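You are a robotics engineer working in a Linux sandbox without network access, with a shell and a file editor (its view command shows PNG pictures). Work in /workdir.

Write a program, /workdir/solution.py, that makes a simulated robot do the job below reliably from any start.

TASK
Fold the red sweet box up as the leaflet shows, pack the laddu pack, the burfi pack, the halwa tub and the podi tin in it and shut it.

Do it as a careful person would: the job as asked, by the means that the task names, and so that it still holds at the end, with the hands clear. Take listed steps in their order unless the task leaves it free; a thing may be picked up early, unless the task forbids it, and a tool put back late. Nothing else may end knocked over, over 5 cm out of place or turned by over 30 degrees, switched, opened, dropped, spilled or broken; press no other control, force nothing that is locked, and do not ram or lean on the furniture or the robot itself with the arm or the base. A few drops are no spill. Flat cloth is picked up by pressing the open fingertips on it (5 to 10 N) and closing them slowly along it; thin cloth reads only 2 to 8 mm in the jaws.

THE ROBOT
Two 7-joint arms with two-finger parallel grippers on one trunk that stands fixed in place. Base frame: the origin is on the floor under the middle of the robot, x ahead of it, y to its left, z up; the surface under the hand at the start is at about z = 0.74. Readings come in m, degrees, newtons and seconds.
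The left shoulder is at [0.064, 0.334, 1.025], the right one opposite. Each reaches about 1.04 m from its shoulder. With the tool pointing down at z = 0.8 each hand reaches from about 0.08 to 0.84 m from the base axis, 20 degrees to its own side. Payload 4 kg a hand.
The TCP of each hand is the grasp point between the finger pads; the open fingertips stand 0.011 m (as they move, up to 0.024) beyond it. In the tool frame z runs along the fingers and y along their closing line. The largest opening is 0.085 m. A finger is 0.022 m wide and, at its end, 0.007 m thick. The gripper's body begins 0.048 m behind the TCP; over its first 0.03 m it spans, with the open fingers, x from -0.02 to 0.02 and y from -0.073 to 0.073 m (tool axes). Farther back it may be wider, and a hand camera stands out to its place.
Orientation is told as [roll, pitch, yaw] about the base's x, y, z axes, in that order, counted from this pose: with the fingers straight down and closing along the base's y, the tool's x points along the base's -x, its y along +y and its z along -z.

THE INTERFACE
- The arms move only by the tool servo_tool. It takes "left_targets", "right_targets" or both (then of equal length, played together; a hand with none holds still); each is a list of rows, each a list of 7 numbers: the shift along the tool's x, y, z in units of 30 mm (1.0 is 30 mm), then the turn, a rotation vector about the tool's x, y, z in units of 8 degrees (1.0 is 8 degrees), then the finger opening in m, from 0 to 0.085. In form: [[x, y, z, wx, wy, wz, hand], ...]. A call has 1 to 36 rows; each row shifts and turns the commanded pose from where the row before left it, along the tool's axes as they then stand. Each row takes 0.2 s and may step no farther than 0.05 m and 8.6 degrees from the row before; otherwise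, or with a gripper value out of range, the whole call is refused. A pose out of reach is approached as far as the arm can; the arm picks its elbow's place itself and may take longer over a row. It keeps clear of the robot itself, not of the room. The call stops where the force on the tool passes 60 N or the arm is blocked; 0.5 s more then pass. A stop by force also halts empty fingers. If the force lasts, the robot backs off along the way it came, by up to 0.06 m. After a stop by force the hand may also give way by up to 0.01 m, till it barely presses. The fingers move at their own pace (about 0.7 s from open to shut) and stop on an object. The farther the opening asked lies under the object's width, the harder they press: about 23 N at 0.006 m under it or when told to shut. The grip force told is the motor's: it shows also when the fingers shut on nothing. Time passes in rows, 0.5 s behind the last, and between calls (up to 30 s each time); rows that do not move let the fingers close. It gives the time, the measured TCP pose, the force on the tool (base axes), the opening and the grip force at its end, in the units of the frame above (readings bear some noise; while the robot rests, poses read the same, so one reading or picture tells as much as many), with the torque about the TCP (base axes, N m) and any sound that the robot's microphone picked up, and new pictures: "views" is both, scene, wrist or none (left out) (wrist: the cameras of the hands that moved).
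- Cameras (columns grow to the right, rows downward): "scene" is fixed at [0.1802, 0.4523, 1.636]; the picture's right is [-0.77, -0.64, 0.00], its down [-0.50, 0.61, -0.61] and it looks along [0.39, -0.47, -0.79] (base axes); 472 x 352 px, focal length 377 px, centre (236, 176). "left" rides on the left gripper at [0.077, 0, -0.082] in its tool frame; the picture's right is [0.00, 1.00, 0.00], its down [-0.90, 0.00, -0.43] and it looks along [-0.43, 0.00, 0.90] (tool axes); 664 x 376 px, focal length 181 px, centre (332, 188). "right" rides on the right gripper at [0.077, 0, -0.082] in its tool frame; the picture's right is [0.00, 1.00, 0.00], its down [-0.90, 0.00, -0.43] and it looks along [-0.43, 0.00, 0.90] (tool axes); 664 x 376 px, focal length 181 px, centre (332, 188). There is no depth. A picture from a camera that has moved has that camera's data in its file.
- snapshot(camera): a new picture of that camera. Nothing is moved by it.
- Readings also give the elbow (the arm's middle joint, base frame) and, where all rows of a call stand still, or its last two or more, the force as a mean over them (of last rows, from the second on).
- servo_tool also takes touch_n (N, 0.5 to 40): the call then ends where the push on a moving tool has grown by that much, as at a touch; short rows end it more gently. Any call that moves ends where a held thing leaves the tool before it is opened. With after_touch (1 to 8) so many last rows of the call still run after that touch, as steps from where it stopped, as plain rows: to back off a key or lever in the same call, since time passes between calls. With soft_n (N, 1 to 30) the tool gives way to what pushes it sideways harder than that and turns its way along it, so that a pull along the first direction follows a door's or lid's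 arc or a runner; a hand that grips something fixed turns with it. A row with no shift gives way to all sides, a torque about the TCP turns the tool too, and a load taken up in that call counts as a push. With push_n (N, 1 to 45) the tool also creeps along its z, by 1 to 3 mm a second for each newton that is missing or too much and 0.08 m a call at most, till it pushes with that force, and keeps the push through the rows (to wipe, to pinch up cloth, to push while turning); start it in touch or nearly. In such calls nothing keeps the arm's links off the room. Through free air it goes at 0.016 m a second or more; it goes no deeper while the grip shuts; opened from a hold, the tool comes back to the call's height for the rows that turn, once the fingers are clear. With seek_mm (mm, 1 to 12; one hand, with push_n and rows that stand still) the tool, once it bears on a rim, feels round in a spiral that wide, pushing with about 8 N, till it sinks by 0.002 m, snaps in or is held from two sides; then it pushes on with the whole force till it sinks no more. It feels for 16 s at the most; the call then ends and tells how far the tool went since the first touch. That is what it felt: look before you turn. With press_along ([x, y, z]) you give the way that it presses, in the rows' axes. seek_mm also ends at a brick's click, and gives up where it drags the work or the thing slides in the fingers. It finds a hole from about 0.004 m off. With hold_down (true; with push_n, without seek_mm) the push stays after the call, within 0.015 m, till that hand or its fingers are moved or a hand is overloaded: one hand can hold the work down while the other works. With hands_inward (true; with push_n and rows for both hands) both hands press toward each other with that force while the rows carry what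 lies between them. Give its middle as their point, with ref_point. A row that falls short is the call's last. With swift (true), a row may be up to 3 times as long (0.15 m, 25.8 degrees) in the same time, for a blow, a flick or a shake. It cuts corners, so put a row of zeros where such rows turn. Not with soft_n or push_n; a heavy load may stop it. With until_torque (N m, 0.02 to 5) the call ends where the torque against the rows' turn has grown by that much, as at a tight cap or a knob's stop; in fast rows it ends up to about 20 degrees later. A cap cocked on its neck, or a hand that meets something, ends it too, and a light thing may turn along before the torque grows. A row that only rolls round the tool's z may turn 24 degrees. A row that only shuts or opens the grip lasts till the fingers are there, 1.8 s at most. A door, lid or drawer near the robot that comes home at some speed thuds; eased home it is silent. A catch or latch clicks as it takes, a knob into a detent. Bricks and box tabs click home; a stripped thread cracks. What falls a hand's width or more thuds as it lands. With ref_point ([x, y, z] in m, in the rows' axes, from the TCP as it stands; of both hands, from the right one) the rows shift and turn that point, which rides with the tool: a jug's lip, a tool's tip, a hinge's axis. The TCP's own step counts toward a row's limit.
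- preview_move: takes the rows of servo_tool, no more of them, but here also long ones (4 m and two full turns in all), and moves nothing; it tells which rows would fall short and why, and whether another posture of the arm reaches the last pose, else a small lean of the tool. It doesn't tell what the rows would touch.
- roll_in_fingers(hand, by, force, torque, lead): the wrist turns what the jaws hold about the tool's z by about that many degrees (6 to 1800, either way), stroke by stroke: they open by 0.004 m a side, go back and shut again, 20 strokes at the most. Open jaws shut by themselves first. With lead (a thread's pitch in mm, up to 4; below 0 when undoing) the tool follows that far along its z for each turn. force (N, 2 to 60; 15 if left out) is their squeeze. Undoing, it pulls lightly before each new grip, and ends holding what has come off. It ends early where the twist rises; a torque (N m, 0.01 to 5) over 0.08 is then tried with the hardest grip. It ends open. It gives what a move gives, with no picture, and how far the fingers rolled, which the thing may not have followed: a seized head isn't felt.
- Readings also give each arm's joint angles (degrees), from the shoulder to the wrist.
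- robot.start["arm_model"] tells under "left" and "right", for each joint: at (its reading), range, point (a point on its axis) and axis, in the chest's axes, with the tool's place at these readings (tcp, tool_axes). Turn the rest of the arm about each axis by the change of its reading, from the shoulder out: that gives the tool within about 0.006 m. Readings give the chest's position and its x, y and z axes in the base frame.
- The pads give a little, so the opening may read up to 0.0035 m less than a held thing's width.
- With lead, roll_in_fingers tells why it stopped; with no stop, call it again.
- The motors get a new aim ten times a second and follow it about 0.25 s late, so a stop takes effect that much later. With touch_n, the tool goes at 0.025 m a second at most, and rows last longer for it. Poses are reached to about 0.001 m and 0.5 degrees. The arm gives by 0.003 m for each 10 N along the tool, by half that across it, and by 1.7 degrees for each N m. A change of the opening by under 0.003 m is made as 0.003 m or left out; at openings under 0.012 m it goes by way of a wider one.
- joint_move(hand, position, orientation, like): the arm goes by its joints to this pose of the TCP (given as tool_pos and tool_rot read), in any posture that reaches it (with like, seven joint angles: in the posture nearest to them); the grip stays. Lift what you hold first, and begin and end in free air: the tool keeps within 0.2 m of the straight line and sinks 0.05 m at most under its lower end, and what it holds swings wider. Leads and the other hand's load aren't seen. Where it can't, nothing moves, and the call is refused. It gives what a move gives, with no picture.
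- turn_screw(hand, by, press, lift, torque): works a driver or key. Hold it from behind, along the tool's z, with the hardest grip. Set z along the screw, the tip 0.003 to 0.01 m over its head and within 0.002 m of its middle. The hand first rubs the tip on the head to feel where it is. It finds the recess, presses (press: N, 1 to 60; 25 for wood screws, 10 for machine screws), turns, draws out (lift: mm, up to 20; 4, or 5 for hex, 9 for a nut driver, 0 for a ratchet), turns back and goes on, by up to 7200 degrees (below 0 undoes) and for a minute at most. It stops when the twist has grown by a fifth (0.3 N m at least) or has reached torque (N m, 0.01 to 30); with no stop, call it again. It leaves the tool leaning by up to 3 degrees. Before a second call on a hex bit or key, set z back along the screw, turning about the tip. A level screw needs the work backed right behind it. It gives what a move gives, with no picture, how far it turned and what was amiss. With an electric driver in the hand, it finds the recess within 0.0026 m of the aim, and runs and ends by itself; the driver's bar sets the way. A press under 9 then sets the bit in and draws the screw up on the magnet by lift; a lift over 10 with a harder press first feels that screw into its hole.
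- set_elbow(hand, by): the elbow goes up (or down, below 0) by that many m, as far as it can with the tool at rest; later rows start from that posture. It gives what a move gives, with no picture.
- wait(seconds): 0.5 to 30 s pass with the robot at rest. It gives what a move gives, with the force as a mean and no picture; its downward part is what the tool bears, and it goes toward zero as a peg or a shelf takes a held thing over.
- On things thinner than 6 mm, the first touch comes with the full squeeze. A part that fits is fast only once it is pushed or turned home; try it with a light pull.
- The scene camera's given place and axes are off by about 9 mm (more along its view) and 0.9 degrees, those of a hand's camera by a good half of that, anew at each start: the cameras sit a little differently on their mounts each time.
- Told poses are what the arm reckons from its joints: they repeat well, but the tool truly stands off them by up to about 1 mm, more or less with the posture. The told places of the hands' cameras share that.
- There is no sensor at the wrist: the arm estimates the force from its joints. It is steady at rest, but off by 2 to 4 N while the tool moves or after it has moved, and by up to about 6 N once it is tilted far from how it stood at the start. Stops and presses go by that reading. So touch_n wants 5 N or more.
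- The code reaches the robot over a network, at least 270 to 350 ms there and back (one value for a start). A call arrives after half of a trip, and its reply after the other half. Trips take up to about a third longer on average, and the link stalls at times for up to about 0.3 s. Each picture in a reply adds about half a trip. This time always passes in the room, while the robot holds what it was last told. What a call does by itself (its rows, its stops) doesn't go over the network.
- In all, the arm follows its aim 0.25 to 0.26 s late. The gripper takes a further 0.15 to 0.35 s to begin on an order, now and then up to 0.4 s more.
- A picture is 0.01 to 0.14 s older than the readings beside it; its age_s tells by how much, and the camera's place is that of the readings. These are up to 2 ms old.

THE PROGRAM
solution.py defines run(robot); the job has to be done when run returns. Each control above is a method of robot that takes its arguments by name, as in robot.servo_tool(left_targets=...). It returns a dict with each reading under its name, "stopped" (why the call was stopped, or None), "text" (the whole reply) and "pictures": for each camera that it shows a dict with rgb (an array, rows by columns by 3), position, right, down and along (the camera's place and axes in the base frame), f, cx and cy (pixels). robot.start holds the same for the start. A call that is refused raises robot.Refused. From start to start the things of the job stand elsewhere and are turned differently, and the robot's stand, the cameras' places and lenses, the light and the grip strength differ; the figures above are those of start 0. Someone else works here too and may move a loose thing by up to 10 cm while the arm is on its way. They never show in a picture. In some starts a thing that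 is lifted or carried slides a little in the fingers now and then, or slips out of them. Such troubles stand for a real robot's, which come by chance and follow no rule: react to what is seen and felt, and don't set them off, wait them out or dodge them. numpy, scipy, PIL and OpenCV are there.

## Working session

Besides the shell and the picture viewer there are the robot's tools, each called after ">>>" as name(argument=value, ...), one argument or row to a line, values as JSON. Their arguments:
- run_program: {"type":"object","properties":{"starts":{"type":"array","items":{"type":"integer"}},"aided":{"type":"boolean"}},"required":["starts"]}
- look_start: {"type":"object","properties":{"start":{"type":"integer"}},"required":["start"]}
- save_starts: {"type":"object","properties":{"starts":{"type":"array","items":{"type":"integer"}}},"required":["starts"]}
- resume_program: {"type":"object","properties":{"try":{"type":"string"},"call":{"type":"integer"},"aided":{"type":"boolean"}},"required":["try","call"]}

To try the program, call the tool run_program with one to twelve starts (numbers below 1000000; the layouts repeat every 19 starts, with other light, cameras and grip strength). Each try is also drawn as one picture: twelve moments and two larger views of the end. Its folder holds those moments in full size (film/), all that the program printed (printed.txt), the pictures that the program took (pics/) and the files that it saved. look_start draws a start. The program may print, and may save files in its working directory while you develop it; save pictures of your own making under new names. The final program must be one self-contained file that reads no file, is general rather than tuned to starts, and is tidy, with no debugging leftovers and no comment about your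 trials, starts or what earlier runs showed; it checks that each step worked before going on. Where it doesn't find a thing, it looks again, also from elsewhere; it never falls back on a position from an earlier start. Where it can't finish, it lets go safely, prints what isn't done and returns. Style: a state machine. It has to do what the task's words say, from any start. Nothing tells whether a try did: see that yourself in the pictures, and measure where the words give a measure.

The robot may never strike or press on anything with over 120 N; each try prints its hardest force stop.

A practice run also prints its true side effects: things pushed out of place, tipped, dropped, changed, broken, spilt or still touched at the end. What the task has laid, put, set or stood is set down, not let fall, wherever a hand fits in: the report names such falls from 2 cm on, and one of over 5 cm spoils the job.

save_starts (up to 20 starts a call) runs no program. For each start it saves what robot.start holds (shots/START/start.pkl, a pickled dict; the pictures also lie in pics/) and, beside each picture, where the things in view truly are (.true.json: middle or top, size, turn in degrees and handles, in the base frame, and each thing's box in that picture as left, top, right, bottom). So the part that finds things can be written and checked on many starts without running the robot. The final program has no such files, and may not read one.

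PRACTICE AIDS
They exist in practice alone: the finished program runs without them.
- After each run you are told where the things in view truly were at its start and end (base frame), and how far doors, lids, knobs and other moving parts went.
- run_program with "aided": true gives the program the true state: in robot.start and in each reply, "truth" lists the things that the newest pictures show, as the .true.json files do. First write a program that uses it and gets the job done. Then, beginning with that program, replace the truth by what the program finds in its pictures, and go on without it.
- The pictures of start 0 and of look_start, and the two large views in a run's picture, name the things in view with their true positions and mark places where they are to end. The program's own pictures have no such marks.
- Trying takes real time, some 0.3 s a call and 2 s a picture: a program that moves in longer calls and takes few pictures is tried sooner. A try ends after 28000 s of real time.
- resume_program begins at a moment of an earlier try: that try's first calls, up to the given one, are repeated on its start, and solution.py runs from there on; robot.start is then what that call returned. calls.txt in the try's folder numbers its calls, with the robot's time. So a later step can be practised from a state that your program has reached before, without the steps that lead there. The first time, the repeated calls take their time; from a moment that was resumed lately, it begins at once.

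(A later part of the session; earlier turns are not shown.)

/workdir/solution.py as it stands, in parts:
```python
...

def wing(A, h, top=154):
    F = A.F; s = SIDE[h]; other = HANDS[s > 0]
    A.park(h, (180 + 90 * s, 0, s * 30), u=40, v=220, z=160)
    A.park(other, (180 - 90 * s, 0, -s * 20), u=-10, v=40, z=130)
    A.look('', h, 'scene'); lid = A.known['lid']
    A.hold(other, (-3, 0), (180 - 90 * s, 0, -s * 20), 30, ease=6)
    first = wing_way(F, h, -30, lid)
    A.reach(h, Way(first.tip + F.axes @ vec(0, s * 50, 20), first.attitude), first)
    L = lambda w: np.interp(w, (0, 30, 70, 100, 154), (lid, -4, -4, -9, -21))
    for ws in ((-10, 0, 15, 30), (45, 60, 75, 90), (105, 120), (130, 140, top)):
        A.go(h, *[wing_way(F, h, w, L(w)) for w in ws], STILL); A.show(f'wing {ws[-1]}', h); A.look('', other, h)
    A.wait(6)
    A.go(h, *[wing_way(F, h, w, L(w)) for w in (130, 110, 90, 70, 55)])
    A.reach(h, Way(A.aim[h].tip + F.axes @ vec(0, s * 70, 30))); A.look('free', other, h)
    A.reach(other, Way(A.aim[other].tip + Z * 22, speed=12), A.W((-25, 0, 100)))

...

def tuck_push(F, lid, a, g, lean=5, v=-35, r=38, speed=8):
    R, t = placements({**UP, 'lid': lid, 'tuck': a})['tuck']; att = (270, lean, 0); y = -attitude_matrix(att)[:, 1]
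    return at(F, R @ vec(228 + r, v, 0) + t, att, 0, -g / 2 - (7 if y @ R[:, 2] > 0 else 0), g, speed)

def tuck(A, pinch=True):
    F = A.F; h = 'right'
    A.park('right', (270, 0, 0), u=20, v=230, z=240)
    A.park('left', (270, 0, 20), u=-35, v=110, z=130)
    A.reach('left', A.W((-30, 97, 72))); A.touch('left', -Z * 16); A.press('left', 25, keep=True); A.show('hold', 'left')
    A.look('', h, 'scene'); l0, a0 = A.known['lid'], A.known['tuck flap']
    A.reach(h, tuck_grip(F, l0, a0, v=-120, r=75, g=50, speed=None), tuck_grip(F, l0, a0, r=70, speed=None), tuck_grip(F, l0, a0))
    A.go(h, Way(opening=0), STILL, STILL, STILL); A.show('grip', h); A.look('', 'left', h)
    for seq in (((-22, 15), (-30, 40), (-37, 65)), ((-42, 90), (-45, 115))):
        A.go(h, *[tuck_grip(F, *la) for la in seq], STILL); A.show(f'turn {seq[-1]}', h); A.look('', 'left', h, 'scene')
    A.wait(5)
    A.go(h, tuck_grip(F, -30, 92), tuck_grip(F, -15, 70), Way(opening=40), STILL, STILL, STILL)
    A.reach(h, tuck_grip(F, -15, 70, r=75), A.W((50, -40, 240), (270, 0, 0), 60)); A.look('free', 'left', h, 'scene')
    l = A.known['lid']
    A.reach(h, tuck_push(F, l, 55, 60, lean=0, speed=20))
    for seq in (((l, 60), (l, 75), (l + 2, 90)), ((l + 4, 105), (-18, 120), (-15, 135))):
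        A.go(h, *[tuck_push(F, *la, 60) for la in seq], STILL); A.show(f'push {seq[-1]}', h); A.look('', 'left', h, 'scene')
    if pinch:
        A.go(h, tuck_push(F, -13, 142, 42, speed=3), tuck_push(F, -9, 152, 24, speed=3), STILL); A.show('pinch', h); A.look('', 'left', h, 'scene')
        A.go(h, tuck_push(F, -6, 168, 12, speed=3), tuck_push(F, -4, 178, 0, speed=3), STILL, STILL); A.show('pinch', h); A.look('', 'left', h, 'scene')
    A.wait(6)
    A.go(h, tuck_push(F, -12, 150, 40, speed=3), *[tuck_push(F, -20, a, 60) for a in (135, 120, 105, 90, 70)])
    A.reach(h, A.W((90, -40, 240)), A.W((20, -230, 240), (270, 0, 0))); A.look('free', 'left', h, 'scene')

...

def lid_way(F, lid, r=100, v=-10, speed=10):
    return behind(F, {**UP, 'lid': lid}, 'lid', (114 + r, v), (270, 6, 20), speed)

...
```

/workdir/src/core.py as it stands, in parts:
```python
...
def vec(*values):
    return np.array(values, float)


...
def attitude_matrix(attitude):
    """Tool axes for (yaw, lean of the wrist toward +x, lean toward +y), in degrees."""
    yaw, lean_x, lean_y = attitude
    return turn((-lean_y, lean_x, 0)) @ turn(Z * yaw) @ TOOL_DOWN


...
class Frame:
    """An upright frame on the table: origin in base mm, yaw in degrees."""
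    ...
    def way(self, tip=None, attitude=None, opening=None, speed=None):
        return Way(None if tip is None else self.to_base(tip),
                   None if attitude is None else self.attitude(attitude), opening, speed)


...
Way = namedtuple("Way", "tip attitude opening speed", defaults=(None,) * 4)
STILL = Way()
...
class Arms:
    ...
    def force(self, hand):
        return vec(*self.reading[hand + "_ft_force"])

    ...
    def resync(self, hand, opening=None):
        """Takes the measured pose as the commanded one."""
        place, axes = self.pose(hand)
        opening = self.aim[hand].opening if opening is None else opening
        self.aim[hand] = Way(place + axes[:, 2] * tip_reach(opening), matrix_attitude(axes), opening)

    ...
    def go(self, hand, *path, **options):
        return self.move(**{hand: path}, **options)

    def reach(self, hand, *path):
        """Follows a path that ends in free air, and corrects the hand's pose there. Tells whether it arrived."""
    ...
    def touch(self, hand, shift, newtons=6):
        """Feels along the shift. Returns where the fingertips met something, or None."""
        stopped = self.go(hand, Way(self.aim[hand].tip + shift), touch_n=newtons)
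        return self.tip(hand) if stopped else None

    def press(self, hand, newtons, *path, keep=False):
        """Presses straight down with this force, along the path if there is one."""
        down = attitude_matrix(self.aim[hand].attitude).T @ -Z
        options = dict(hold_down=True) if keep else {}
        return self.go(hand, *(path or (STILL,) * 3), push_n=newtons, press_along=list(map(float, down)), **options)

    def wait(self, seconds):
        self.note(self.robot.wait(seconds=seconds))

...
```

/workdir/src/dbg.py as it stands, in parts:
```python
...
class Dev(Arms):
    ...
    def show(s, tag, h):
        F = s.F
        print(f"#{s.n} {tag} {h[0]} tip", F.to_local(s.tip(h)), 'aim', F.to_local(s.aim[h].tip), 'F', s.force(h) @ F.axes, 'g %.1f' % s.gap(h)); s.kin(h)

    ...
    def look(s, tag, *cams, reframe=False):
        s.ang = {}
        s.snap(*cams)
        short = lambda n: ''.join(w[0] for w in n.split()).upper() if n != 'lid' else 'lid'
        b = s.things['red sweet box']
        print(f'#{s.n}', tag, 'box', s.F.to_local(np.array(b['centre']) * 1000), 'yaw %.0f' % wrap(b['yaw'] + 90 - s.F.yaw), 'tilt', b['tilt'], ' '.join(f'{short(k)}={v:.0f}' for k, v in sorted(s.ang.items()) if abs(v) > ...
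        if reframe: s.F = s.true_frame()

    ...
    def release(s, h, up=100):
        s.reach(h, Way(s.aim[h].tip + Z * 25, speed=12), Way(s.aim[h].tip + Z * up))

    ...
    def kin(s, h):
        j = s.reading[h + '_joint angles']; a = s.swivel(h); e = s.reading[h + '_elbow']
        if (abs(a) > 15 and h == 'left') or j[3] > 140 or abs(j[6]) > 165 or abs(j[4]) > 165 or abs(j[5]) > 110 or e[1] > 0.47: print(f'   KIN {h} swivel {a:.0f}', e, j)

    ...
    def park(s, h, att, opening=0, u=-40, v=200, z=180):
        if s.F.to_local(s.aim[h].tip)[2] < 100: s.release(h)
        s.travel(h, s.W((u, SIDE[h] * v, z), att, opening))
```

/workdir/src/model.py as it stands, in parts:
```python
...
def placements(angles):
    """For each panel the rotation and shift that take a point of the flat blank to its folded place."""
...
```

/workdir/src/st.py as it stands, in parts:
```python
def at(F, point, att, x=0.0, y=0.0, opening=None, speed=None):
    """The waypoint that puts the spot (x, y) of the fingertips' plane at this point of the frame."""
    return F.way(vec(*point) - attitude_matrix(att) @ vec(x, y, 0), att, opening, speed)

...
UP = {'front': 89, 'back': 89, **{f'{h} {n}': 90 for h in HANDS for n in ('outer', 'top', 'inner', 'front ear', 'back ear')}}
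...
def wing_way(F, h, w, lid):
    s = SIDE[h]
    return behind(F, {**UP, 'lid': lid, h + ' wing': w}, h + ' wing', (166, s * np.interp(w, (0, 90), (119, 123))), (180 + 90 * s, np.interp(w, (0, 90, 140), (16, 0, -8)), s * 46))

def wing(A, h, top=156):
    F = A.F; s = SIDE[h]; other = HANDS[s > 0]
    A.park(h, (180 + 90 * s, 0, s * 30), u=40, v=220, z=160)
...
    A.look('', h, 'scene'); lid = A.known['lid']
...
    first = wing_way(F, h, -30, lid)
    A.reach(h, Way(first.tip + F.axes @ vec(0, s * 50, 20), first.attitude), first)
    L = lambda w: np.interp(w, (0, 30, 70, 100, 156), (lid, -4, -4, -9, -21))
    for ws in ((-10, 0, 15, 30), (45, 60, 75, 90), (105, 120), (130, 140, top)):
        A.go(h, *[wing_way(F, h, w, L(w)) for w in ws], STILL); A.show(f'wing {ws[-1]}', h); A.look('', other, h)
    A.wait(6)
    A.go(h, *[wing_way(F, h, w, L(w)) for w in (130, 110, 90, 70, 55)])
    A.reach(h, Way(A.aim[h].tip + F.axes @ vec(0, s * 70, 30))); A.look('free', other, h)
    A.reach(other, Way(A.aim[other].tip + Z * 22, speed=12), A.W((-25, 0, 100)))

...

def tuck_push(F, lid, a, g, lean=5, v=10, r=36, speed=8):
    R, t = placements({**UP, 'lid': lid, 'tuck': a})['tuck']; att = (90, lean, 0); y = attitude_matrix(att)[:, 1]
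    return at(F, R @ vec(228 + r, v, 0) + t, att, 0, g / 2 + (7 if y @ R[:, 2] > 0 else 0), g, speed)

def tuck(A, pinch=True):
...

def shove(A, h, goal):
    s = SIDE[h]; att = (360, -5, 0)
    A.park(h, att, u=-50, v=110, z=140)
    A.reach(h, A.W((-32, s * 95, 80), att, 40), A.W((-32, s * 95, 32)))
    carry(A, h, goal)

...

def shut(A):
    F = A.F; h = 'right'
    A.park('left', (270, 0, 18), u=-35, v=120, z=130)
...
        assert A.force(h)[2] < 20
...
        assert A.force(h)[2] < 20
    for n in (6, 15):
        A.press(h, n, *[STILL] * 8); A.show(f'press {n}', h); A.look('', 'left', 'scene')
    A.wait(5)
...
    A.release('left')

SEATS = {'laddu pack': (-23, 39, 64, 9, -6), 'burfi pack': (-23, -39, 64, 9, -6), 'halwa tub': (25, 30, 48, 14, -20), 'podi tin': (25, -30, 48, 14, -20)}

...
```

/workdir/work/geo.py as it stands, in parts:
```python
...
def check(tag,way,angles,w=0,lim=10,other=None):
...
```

```bash
cd /workdir/src
python3 - <<'E'
s=open('st.py').read()
s=s.replace("""    A.park(other, (180 - 90 * s, 0, -s * 20), u=-10, v=40, z=130)""","""    A.park(other, (360, 0, -s * 15), u=-10, v=30, z=130)""")
s=s.replace("A.hold(other, (-3, 0), (180 - 90 * s, 0, -s * 20), 30, ease=6)","A.hold(other, (3, s * 5), (360, 0, -s * 15), 30, ease=6)")
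s=s.replace("def wing(A, h, top=154)","def wing(A, h, top=156)").replace("(0, 30, 70, 100, 154)","(0, 30, 70, 100, 156)")
i=s.index("    l = A.known['lid']\n    A.reach(h, tuck_push"); j=s.index("def shove")
s=s[:i]+"\n"+s[j:]
s=s.replace("v=-35, r=38","v=10, r=36").replace("att = (270, lean, 0); y = -attitude_matrix(att)[:, 1]","att = (90, lean, 0); y = attitude_matrix(att)[:, 1]").replace("att, 0, -g / 2 - (7 if y @ R[:, 2] > 0 else 0)","att, 0, g / 2 + (7 if y @ R[:, 2] > 0 else 0)")
i=s.index('def lid_way'); j=s.index('SEATS =')
s=s[:i]+'''def corner_way(F, lid, a, lean, g=36, v=10, speed=8):
    placed = placements({**UP, 'back': 90.5, 'lid': lid, 'tuck': a}); att = (90, lean, 0); y = attitude_matrix(att)[:, 1]
    rows, sums = [Y], [v]
    for name, k in (('lid', -1), ('tuck', 1)):
        R, t = placed[name]; rows.append(R[:, 2]); sums.append(R[:, 2] @ (t - y * k * g / 2))
    return F.way(np.linalg.solve(rows, sums), att, g, speed)

def shut(A):
    F = A.F; h = 'right'
    A.park('left', (270, 0, 18), u=-35, v=120, z=130)
    A.reach('left', A.W((-25, 103, 72))); A.touch('left', -Z * 16); A.press('left', 30, keep=True); A.show('hold', 'left')
    A.park(h, (90, 0, 0), u=40, v=100, z=240)
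    A.reach(h, A.W((75, 10, 225), opening=60), tuck_push(F, -13, 55, 60, lean=0, speed=20))
    A.go(h, *[tuck_push(F, l, a, g, lean=4) for l, a, g in ((-12, 70, 60), (-9, 90, 55), (-9, 110, 50), (-9, 125, 42))], STILL); A.show('knee', h); A.look('', 'left', h, 'scene')
    for seq in (((5, 125, 4), (20, 122, 2)), ((35, 120, -6), (50, 118, -17)), ((58, 118, -23), (65, 116, -28)), ((72, 110, -30),)):
        A.go(h, *[corner_way(F, *q) for q in seq], STILL); A.show(f'lid {seq[-1]}', h); A.look('', 'left', h, 'scene')
        assert A.force(h)[2] < 20
    att = (90, -22, 0)
    for z in (85, 72, 63):
        A.go(h, at(F, (-36, 10, z), att, 0, -18, speed=5), STILL); A.show(f'z {z}', h); A.look('', 'left', h, 'scene')
        assert A.force(h)[2] < 20
    for n in (6, 15):
        A.press(h, n, *[STILL] * 8); A.show(f'press {n}', h); A.look('', 'left', 'scene')
    A.wait(5)
    A.release(h); A.look('free', 'left', h, 'scene'); A.wait(10); A.look('later', 'left', h, 'scene')
    A.release('left')

'''+s[j:]
open('st.py','w').write(s)
E
cat > ../work/g4.py <<'E'
exec(open('/workdir/work/geo.py').read())
s=open('/workdir/src/st.py').read(); exec(s)
F0=Frame(0,0,0,0); B=((440,60,0),(440,140,0))
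S={**UP,'left wing':89,'right wing':89}
for sd,h,o in ((-1,'right','left'),(1,'left','right')):
    hold=Way(vec(3,sd*5,6),(360,0,-sd*15),0); check('hold',hold,{**UP,'lid':0,o+' wing':89}); kin('',o,hold,B)
    for w,lid in ((90,-8),(156,-21)): check('w',wing_way(F0,h,w,lid),{**UP,'lid':lid,h+' wing':w},lim=1,other=hold)
hold=Way(vec(-25,103,57),(270,0,18),0); kin('','left',hold,B)
for l,a,g in ((-13,55,60),(-9,125,42)):
    W=tuck_push(F0,l,a,g,lean=0 if a<60 else 4); check(f'{l} {a}',W,{**S,'lid':l,'tuck':a},lim=4,other=hold); kin('','right',W,B)
for q in ((5, 125, 4),(35, 120, -6),(65, 116, -28),(72, 110, -30)):
    W=corner_way(F0,*q); check(f'{q}',W,{**S,'lid':q[0],'tuck':q[1]},lim=8,other=hold)
kin('','right',W,B)
for z,l in ((85,74),(58,91)):
    W=at(F0,(-36,10,z),(90,-22,0),0,-18,36); check(f'{z}',W,{**S,'lid':l,'tuck':92},lim=8,other=hold)
E
python3 ../work/g4.py | sed 's/np.float64//g'
cat > t18.py <<'E'

def run(robot):
    A = Dev(robot); A.only = ('lid', 'flap')
    A.resync('right', 0.0); A.resync('left', 0.0)
    A.park('left', (270, 0, 20), u=-30, v=200, z=160)
    shove(A, 'right', Frame(440, 100, 740, 0))
    wing(A, 'right'); wing(A, 'left'); A.look('wings', 'scene', 'left', reframe=True)
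    A.reach('right', A.W((-60, -150, 180)))
    tuck(A); A.release('left'); A.look('tuck', 'scene', 'right', reframe=True)
    shut(A)
E
cat core.py model.py dbg.py st.py t18.py > ../solution.py
```

```text
hold [ 3. -5.  6.] (360, 0, 15) pad+/base 1 pad-/base 3 sbox/lid 0
   kin  left j4 110 j5 -32 j6 26 j7 -177 ey 211 BAD | j4 116 j5 -36 j6 25 j7 -163 ey 261
w [ 32.5 -96.  113.4] ((90.0), (0.0), (-46.0)) pad+/RW 0 pad-/RW 0 | hands 50
w [ 59.4 -57.2 112.7] ((90.0), (-8.0), (-46.0)) pad-/RW 0 | hands 37
hold [3. 5. 6.] (360, 0, -15) pad+/base 3 pad-/base 1 sbox/lid 0
   kin  right j4 97 j5 -24 j6 30 j7 161 ey -143 | j4 85 j5 -18 j6 35 j7 149 ey -101
w [ 32.5  96.  113.4] ((270.0), (0.0), (46.0)) pad+/LW 0 pad-/LW 0 | hands 50
w [ 59.4  57.2 112.7] ((270.0), (-8.0), (46.0)) pad+/LW 0 | hands 37
   kin  left j4 121 j5 -37 j6 31 j7 -68 ey 296 | j4 122 j5 -34 j6 34 j7 -58 ey 342
-13 55 [102.   10.  195.1] ((90.0), (0.0), (0.0)) pad+/tuck 0 | hands 86
   kin  right j4 49 j5 -0 j6 83 j7 -130 ey -131 | j4 23 j5 -0 j6 96 j7 -135 ey -73
-9 125 [ 67.5  10.  153.2] ((90.0), (4.0), (0.0)) pad+/tuck 0 | hands 65
   kin  right j4 57 j5 -3 j6 78 j7 -130 ey -129 | j4 35 j5 -3 j6 89 j7 -135 ey -76
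(5, 125, 4) [ 33.7  10.  143.3] ((90.0), (4.0), (0.0)) pad+/tuck 2 pad-/lid 0 pad-/tuck 1 | hands 51
(35, 120, -6) [ -5.1  10.  121. ] ((90.0), (-6.0), (0.0)) pad+/tuck 2 pad-/lid 0 | hands 29
(65, 116, -28) [-29.9  10.   82.6] ((90.0), (-28.0), (0.0)) pad+/tuck 2 pad-/lid 0 | hands 22
(72, 110, -30) [-34.9  10.   73.4] ((90.0), (-30.0), (0.0)) pad+/front 4 pad+/tuck 2 pad-/lid 0 | hands 26
   kin  right j4 107 j5 54 j6 34 j7 159 ey -98 | j4 92 j5 44 j6 42 j7 167 ey -57
85 [-52.7  10.   78.3] ((90.0), (-22.0), (0.0)) pad-/lid 0 | hands 31
58 [-52.7  10.   51.3] ((90.0), (-22.0), (0.0)) pad-/lid 0 | hands 35
```

```bash
cd /workdir; ls; ls src work; wc -l src/*.py; cat src/core.py
```

```text
pics
runs
shots
solution.py
src
start0
work
src:
core.py
dbg.py
model.py
old
st.py
t10.py
t11.py
t12.py
t13.py
t14.py
t15.py
t16.py
t17.py
t18.py
t19.py
t5.py
t6.py
t7.py
t8.py
t9.py

work:
close.png
g1.py
g2.py
g3.py
g4.py
geo.py
grip.py
leaf.png
lefts.png
maps.png
ov.py
r1.png
s.png
scenes.png
sheet.py
vis.py
  243 src/core.py
  104 src/dbg.py
   49 src/model.py
  237 src/st.py
   16 src/t10.py
    5 src/t11.py
   12 src/t12.py
   11 src/t13.py
   11 src/t14.py
    5 src/t15.py
    7 src/t16.py
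    5 src/t17.py
   10 src/t18.py
   16 src/t19.py
   16 src/t5.py
   37 src/t6.py
   55 src/t7.py
   15 src/t8.py
    8 src/t9.py
  862 total
import math
import re
from collections import namedtuple

import cv2
import numpy as np
from scipy.optimize import least_squares
from scipy.spatial.transform import Rotation

X, Y, Z = np.eye(3)
TOOL_DOWN = np.diag([-1.0, 1.0, -1.0])
HANDS = ("left", "right")
SIDE = {"left": 1, "right": -1}
SHOULDER_X, SHOULDER_Y, WRIST_TO_TCP = 62.0, 332.0, 309.0
OPEN = 85.0


def vec(*values):
    return np.array(values, float)


def sind(angle):
    return np.sin(np.radians(angle))


def cosd(angle):
    return np.cos(np.radians(angle))


def wrap(angle):
    return (angle + 180.0) % 360.0 - 180.0


def turn(rotvec_deg):
    return Rotation.from_rotvec(np.asarray(rotvec_deg, float), degrees=True).as_matrix()


def tip_reach(opening):
    """How far the fingertips stand beyond the TCP at this opening."""
    link = 57.15
    swing = sind(-5.85) + opening / 2 / link
    return 24.0 - link * (cosd(5.85) - math.sqrt(1 - swing * swing))


def attitude_matrix(attitude):
    """Tool axes for (yaw, lean of the wrist toward +x, lean toward +y), in degrees."""
    yaw, lean_x, lean_y = attitude
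    return turn((-lean_y, lean_x, 0)) @ turn(Z * yaw) @ TOOL_DOWN


def matrix_attitude(axes):
    up = -axes[:, 2]
    side = math.hypot(up[0], up[1])
    lean = up[:2] * math.degrees(math.atan2(side, up[2])) / max(side, 1e-9)
    flat = turn((-lean[1], lean[0], 0)).T @ axes @ TOOL_DOWN
    return vec(math.degrees(math.atan2(flat[1, 0], flat[0, 0])), *lean)


class Frame:
    """An upright frame on the table: origin in base mm, yaw in degrees."""

    def __init__(self, x, y, z, yaw):
        self.origin, self.yaw = vec(x, y, z), yaw
        self.axes = turn(Z * yaw)

    def to_base(self, points):
        return np.asarray(points, float) @ self.axes.T + self.origin

    def to_local(self, points):
        return (np.asarray(points, float) - self.origin) @ self.axes

    def attitude(self, attitude):
        return vec(attitude[0] + self.yaw, *(self.axes[:2, :2] @ np.asarray(attitude[1:], float)))

    def way(self, tip=None, attitude=None, opening=None, speed=None):
        return Way(None if tip is None else self.to_base(tip),
                   None if attitude is None else self.attitude(attitude), opening, speed)


# A waypoint of the point between the fingertips; None keeps the value before. Speed is in mm a row.
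Way = namedtuple("Way", "tip attitude opening speed", defaults=(None,) * 4)
STILL = Way()


class Chain:
    """The joints of one arm."""

    def __init__(self, start, hand):
        model = start["arm_model"][hand]
        self.side, self.rest = SIDE[hand], vec(*model["at"])
        self.points = 1000 * (np.array(model["point"]) + start["chest position"])
        self.axes = np.array(model["axis"])
        self.place = 1000 * (vec(*model["tcp"]) + start["chest position"])
        self.tool = np.array(model["tool_axes"]).T

    def forward(self, joints):
        place, tool = self.place, self.tool
        for point, axis, angle in zip(self.points[::-1], self.axes[::-1], (joints - self.rest)[::-1]):
            swing = turn(axis * angle)
            place, tool = swing @ (place - point) + point, swing @ tool
        return place, tool

    def posture(self, place, attitude):
        """The joint angles for this pose of the TCP with the elbow upright."""
        axes = attitude_matrix(attitude)
        wrist = place - axes[:, 2] * WRIST_TO_TCP
        bearing = math.degrees(math.atan2(wrist[1] - self.side * SHOULDER_Y, wrist[0] - SHOULDER_X))

        def misses(free):
            at, tool = self.forward(np.insert(free, 2, 0.0))
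            return np.append(at - place, 200 * (tool - axes))

        seed = [-self.side * bearing, 30, 100, 0, 50, self.side * (180 + bearing - attitude[0])]
        bounds = [-180, -30, 0, -360, 0, -720], [180, 126, 180, 360, 180, 720]
        return wrap(np.insert(least_squares(misses, seed, bounds=bounds).x, 2, 0.0))


class Arms:
    """Turns waypoints into servo rows and keeps track of each hand's commanded pose."""

    ROW_SHIFT, ROW_TURN, MAX_ROWS = 47.0, 8.3, 36

    def __init__(self, robot):
        self.robot = robot
        self.reading = dict(robot.start)
        self.chains = {hand: Chain(robot.start, hand) for hand in HANDS}
        self.aim = {}
        for hand in HANDS:
            self.resync(hand, opening=min(OPEN, self.gap(hand)))

    def note(self, reply):
        self.reading.update(reply)

    def gap(self, hand):
        return 1000 * self.reading[hand + "_opening"]

    def force(self, hand):
        return vec(*self.reading[hand + "_ft_force"])

    def pose(self, hand):
        axes = Rotation.from_euler("xyz", self.reading[hand + "_tool_rot"], degrees=True).as_matrix()
        return 1000 * vec(*self.reading[hand + "_tool_pos"]), axes @ TOOL_DOWN

    def tip(self, hand):
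        place, axes = self.pose(hand)
        return place + axes[:, 2] * tip_reach(min(OPEN, self.gap(hand)))

    def resync(self, hand, opening=None):
        """Takes the measured pose as the commanded one."""
        place, axes = self.pose(hand)
        opening = self.aim[hand].opening if opening is None else opening
        self.aim[hand] = Way(place + axes[:, 2] * tip_reach(opening), matrix_attitude(axes), opening)

    def _steps(self, paths):
        """Cuts the hands' paths into waypoints, one for each row, that run together."""
        now = {hand: self.aim[hand] for hand in paths}
        steps = {hand: [] for hand in paths}
        for i in range(max(map(len, paths.values()))):
            goal, count = {}, 1
            for hand, path in paths.items():
                way, old = path[i] if i < len(path) else STILL, now[hand]
                new = Way(*(a if b is None else np.asarray(b, float) for a, b in zip(old[:3], way)))
                new = goal[hand] = new._replace(attitude=old.attitude + wrap(new.attitude - old.attitude))
                shift = np.linalg.norm(new.tip - old.tip)
                swing = np.linalg.norm(new.attitude - old.attitude)
                grow = abs(tip_reach(new.opening) - tip_reach(old.opening))
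                count = max(count, math.ceil(shift / (way.speed or self.ROW_SHIFT)), math.ceil(swing / self.ROW_TURN),
                            math.ceil((shift + grow + 0.42 * swing) / self.ROW_SHIFT))
            for hand in paths:
                for share in np.arange(1, count + 1) / count:
                    steps[hand].append(Way(*(a + (b - a) * share for a, b in zip(now[hand][:3], goal[hand]))))
            now = goal
        return steps

    @staticmethod
    def _rows(start, steps):
        rows = []
        for old, new in zip([start] + steps, steps):
            axes, new_axes = attitude_matrix(old.attitude), attitude_matrix(new.attitude)
            shift = new.tip - new_axes[:, 2] * tip_reach(new.opening) - old.tip + axes[:, 2] * tip_reach(old.opening)
            swing = Rotation.from_matrix(axes.T @ new_axes).as_rotvec(degrees=True)
            rows.append([*map(float, axes.T @ shift / 30), *map(float, swing / 8), float(new.opening) / 1000])
        return rows

    def move(self, left=None, right=None, **options):
        """Plays the paths. Returns why the motion was stopped or fell short, or None."""
        steps = self._steps({hand: path for hand, path in zip(HANDS, (left, right)) if path})
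        for first in range(0, len(next(iter(steps.values()))), self.MAX_ROWS):
            part = {hand: ways[first:first + self.MAX_ROWS] for hand, ways in steps.items()}
            rows = {hand + "_targets": self._rows(self.aim[hand], ways) for hand, ways in part.items()}
            self.note(self.robot.servo_tool(**rows, **options))
            trouble = self.reading["stopped"] or ("out of reach" if "out of reach" in self.reading["text"] else None)
            row = re.search(r"stopped in row (\d+)", self.reading["text"])
            for hand, ways in part.items():
                self.aim[hand] = ways[min(int(row[1]), len(ways)) - 1 if row else -1]
                if trouble or "push_n" in options:
                    self.resync(hand)
            if trouble:
                return trouble
        return None

    def go(self, hand, *path, **options):
        return self.move(**{hand: path}, **options)

    def reach(self, hand, *path):
        """Follows a path that ends in free air, and corrects the hand's pose there. Tells whether it arrived."""
        trouble = self.go(hand, *path)
        goal = Way(*(next((way[i] for way in path[::-1] if way[i] is not None), self.aim[hand][i]) for i in range(3)))
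        for _ in range(3):
            if trouble and "reach" not in trouble and "left the tool" not in trouble:
                return False
            aimed = self.aim[hand]
            self.resync(hand)
            if (np.linalg.norm(self.aim[hand].tip - goal.tip) < 1.3
                    and np.linalg.norm(wrap(self.aim[hand].attitude - goal.attitude)) < 1.0):
                self.aim[hand] = aimed
                return True
            trouble = self.go(hand, goal, STILL)
        return False

    def touch(self, hand, shift, newtons=6):
        """Feels along the shift. Returns where the fingertips met something, or None."""
        stopped = self.go(hand, Way(self.aim[hand].tip + shift), touch_n=newtons)
        return self.tip(hand) if stopped else None

    def press(self, hand, newtons, *path, keep=False):
        """Presses straight down with this force, along the path if there is one."""
        down = attitude_matrix(self.aim[hand].attitude).T @ -Z
        options = dict(hold_down=True) if keep else {}
        return self.go(hand, *(path or (STILL,) * 3), push_n=newtons, press_along=list(map(float, down)), **options)

    def wait(self, seconds):
        self.note(self.robot.wait(seconds=seconds))

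    def travel(self, hand, way):
        """Goes by the joints to a pose in free air, where the elbow then stands upright."""
        axes = attitude_matrix(way.attitude)
        place = way.tip - axes[:, 2] * tip_reach(self.aim[hand].opening)
        angles = Rotation.from_matrix(axes @ TOOL_DOWN).as_euler("xyz", degrees=True)
        self.note(self.robot.joint_move(hand=hand, position=(place / 1000).tolist(), orientation=angles.tolist(),
                                        like=self.chains[hand].posture(place, way.attitude).tolist()))
        self.resync(hand)
        return self.reach(hand, way)
```

```bash
cd /workdir; cat src/model.py src/dbg.py
```

```text
# ---------------------------------------------------------------- the box
# Box frame: origin under the middle of the base, u toward the lid, v to the left. All sizes in mm.
CARD = 2.8
# A panel's outline in the flat blank, the panel that it hangs on, a point of their crease and the way out from it.
Panel = namedtuple("Panel", "outline parent crease out")


def _panels():
    def whole(half):
        return [*half, *((u, -v) for u, v in half[::-1])]

    panels = {
        "base": Panel(whole([(-59, 98.5), (59, 98.5)]), None, None, None),
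        "front": Panel(whole([(-59, 95.5), (-114, 95.5), (-114, 10.5), (-107, 7), (-104, 0)]), "base", (-59, 0), (-1, 0)),
        "back": Panel(whole([(59, 95.5), (114, 95.5)]), "base", (59, 0), (1, 0)),
        "lid": Panel(whole([(114, 87), (228, 87)]), "back", (114, 0), (1, 0)),
        "tuck": Panel(whole([(228, 84), (256, 84), (268, 78), (276, 64)]), "lid", (228, 0), (1, 0)),
    }
    for hand, side in SIDE.items():
        def add(name, outline, parent, crease):
            panels[f"{hand} {name}"] = Panel([(u, side * v) for u, v in outline], parent, (0, side * crease), (0, side))

        ear = [(62, 95), (111, 95), (109, 128), (98, 149), (67, 149), (62, 144)]
        add("front ear", [(-u, v) for u, v in ear], "front", 95)
        add("back ear", ear, "back", 95)
        add("outer", [(-60, 98.5), (60, 98.5), (60, 153.5), (-60, 153.5)], "base", 98.5)
        add("top", [(-57, 153.5), (57, 153.5), (57, 160), (-57, 160)], f"{hand} outer", 153.5)
        add("inner", [(-57, 160), (57, 160), (54, 211), (-54, 211)], f"{hand} top", 160)
        add("wing", [(116, 87), (226, 87), (210, 133), (168, 133), (146, 123), (124, 106)], "lid", 87)
    return panels


PANELS = _panels()


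def placements(angles):
    """For each panel the rotation and shift that take a point of the flat blank to its folded place."""
    placed = {}
    for name, panel in PANELS.items():
        if panel.parent is None:
            placed[name] = np.eye(3), np.zeros(3)
            continue
        fold = turn(np.cross(vec(*panel.out, 0), Z) * angles.get(name, 0.0))
        crease = vec(*panel.crease, CARD / 2)
        axes, shift = placed[panel.parent]
        placed[name] = axes @ fold, axes @ (crease - fold @ crease) + shift
    return placed


# ---------------------------------------------------------------- development aids
np.set_printoptions(precision=1, suppress=True, linewidth=200)


class Dev(Arms):
    only = None
    def __init__(s, robot):
        s.ang = {}; s.known = {}; s.things = {}; s.n = 0
        super().__init__(robot)
        s.note(robot.start); s.n = 0
        if 'red sweet box' not in s.things: s.snap('scene', 'left', 'right')
        s.F = s.true_frame()

    def note(s, r):
        super().note(r); s.n += 1
        for t in r.get('truth') or []:
            s.things[t['name']] = t
            if 'now' in t: s.ang[t['name'][14:]] = s.known[t['name'][14:]] = t['now']
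        extra = [l for l in r['text'].split('\n') if not l.startswith(('clock', 'left_', 'right_', 'chest', 'left joints', 'right joints', 'stops so far', 'taken', 'hardest press')) and 'as much as was asked' not in l and 'touch' not in l[:60] and 'left the tool' not in l]
        extra = [l for l in extra if not l.startswith('hardest')]
        if extra: print(f'   !{s.n}', ' | '.join(extra)[:220])

    def true_frame(s):
        b = s.things['red sweet box']
        return Frame(b['centre'][0] * 1000, b['centre'][1] * 1000, 740, wrap(b['yaw'] + 90))

    def show(s, tag, h):
        F = s.F
        print(f"#{s.n} {tag} {h[0]} tip", F.to_local(s.tip(h)), 'aim', F.to_local(s.aim[h].tip), 'F', s.force(h) @ F.axes, 'g %.1f' % s.gap(h)); s.kin(h)

    def joints(s, tag):
        print(tag, [s.reading[h + '_joint angles'] for h in HANDS])

    def snap(s, *cams):
        for c in cams: s.note(s.robot.snapshot(camera=c))

    def look(s, tag, *cams, reframe=False):
        s.ang = {}
        s.snap(*cams)
        short = lambda n: ''.join(w[0] for w in n.split()).upper() if n != 'lid' else 'lid'
        b = s.things['red sweet box']
        print(f'#{s.n}', tag, 'box', s.F.to_local(np.array(b['centre']) * 1000), 'yaw %.0f' % wrap(b['yaw'] + 90 - s.F.yaw), 'tilt', b['tilt'], ' '.join(f'{short(k)}={v:.0f}' for k, v in sorted(s.ang.items()) if abs(v) > 0.5 and (s.only is None or any(w in k for w in s.only))))
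        if reframe: s.F = s.true_frame()

    def tab(s, h):
        o, t, i = (s.ang.get(f'{h} {n}', np.nan) for n in ('outer wall', 'wall top', 'inner wall'))
        print(f'      tab v {98.5 + 55 * cosd(o) + 6.5 * cosd(o + t) + 54 * cosd(o + t + i):.1f}', o, t, i)

    def W(s, *a, **k): return s.F.way(*a, **k)

    def hold(s, h, at, att, n=40, above=90, ease=0.0):
        s.reach(h, s.W((*at, above), att, 0), s.W((*at, 14))); s.kin(h)
        s.touch(h, -Z * 16)
        side = s.F.axes @ vec(*att[1:], 0) * ease * n / 1000
        s.press(h, n, STILL, STILL, STILL, Way(s.aim[h].tip + side, speed=2), STILL, STILL, keep=True)
        s.show('hold', h)

    def release(s, h, up=100):
        s.reach(h, Way(s.aim[h].tip + Z * 25, speed=12), Way(s.aim[h].tip + Z * up))

    def drag(s, h, target, at=(10, 0), att=(180, 0, 0), n=12, speed=15):
        s.reach(h, s.W((*at, 90), att, OPEN), s.W((*at, 12)))
        s.touch(h, -Z * 20)
        s.press(h, n)
        for i in range(4):
            z = s.aim[h].tip[2] - 740
            if not s.press(h, n, target.way((*at, z), att, speed=speed), STILL): break
        s.release(h)
        s.F = target; s.look(f'dragged {n} {speed}', h, reframe=True)

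    def swivel(s, h):
        place, axes = s.pose(h)
        S = vec(SHOULDER_X, SIDE[h] * SHOULDER_Y, 1025); W = place - axes[:, 2] * 309; E = 1000 * vec(*s.reading[h + '_elbow'])
        d = (W - S) / np.linalg.norm(W - S); side = np.cross(Z, d); side /= np.linalg.norm(side)
        return math.degrees(math.atan2((E - S) @ side, (E - S) @ np.cross(d, side))) * SIDE[h]

    def kin(s, h):
        j = s.reading[h + '_joint angles']; a = s.swivel(h); e = s.reading[h + '_elbow']
        if (abs(a) > 15 and h == 'left') or j[3] > 140 or abs(j[6]) > 165 or abs(j[4]) > 165 or abs(j[5]) > 110 or e[1] > 0.47: print(f'   KIN {h} swivel {a:.0f}', e, j)

    def elbow(s, h):
        a = s.swivel(h)
        if abs(a) > 8:
            s.note(s.robot.set_elbow(hand=h, by=0.25)); s.resync(h)
        print(f'   elbow {h} {a:.0f} -> {s.swivel(h):.0f}', s.reading[h + '_elbow'], s.reading[h + '_joint angles'])

    def slide(s, goal, pts=((-15, 70), (-15, -70)), pre=3.0, speed=15, gain=1.25):
        F = s.F; atts = ((270, 0, 0), (90, 0, 0)); z = {}
        target = Frame(*(F.origin + (goal.origin - F.origin) * gain), F.yaw + (goal.yaw - F.yaw) * gain)
        s.move(*[[s.W((*p, 100), a, 0), s.W((*p, 10))] for p, a in zip(pts, atts)])
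        for h in HANDS: z[h] = s.touch(h, -Z * 16)[2] - 740
        s.move(*[[s.W((*p, z[h] - pre), a), STILL] for h, p, a in zip(HANDS, pts, atts)])
        for h in HANDS: s.show('pressed', h)
        s.move(*[[target.way((*p, z[h] - pre), a, speed=speed), STILL] for h, p, a in zip(HANDS, pts, atts)])
        for _ in range(2):
            if not s.move(*[[target.way((*p, 100), a), STILL] for p, a in zip(pts, atts)]): break
        s.F = goal
        s.look(f'slid {pre} {speed}', 'left', reframe=True)

    def park(s, h, att, opening=0, u=-40, v=200, z=180):
        if s.F.to_local(s.aim[h].tip)[2] < 100: s.release(h)
        s.travel(h, s.W((u, SIDE[h] * v, z), att, opening))
```

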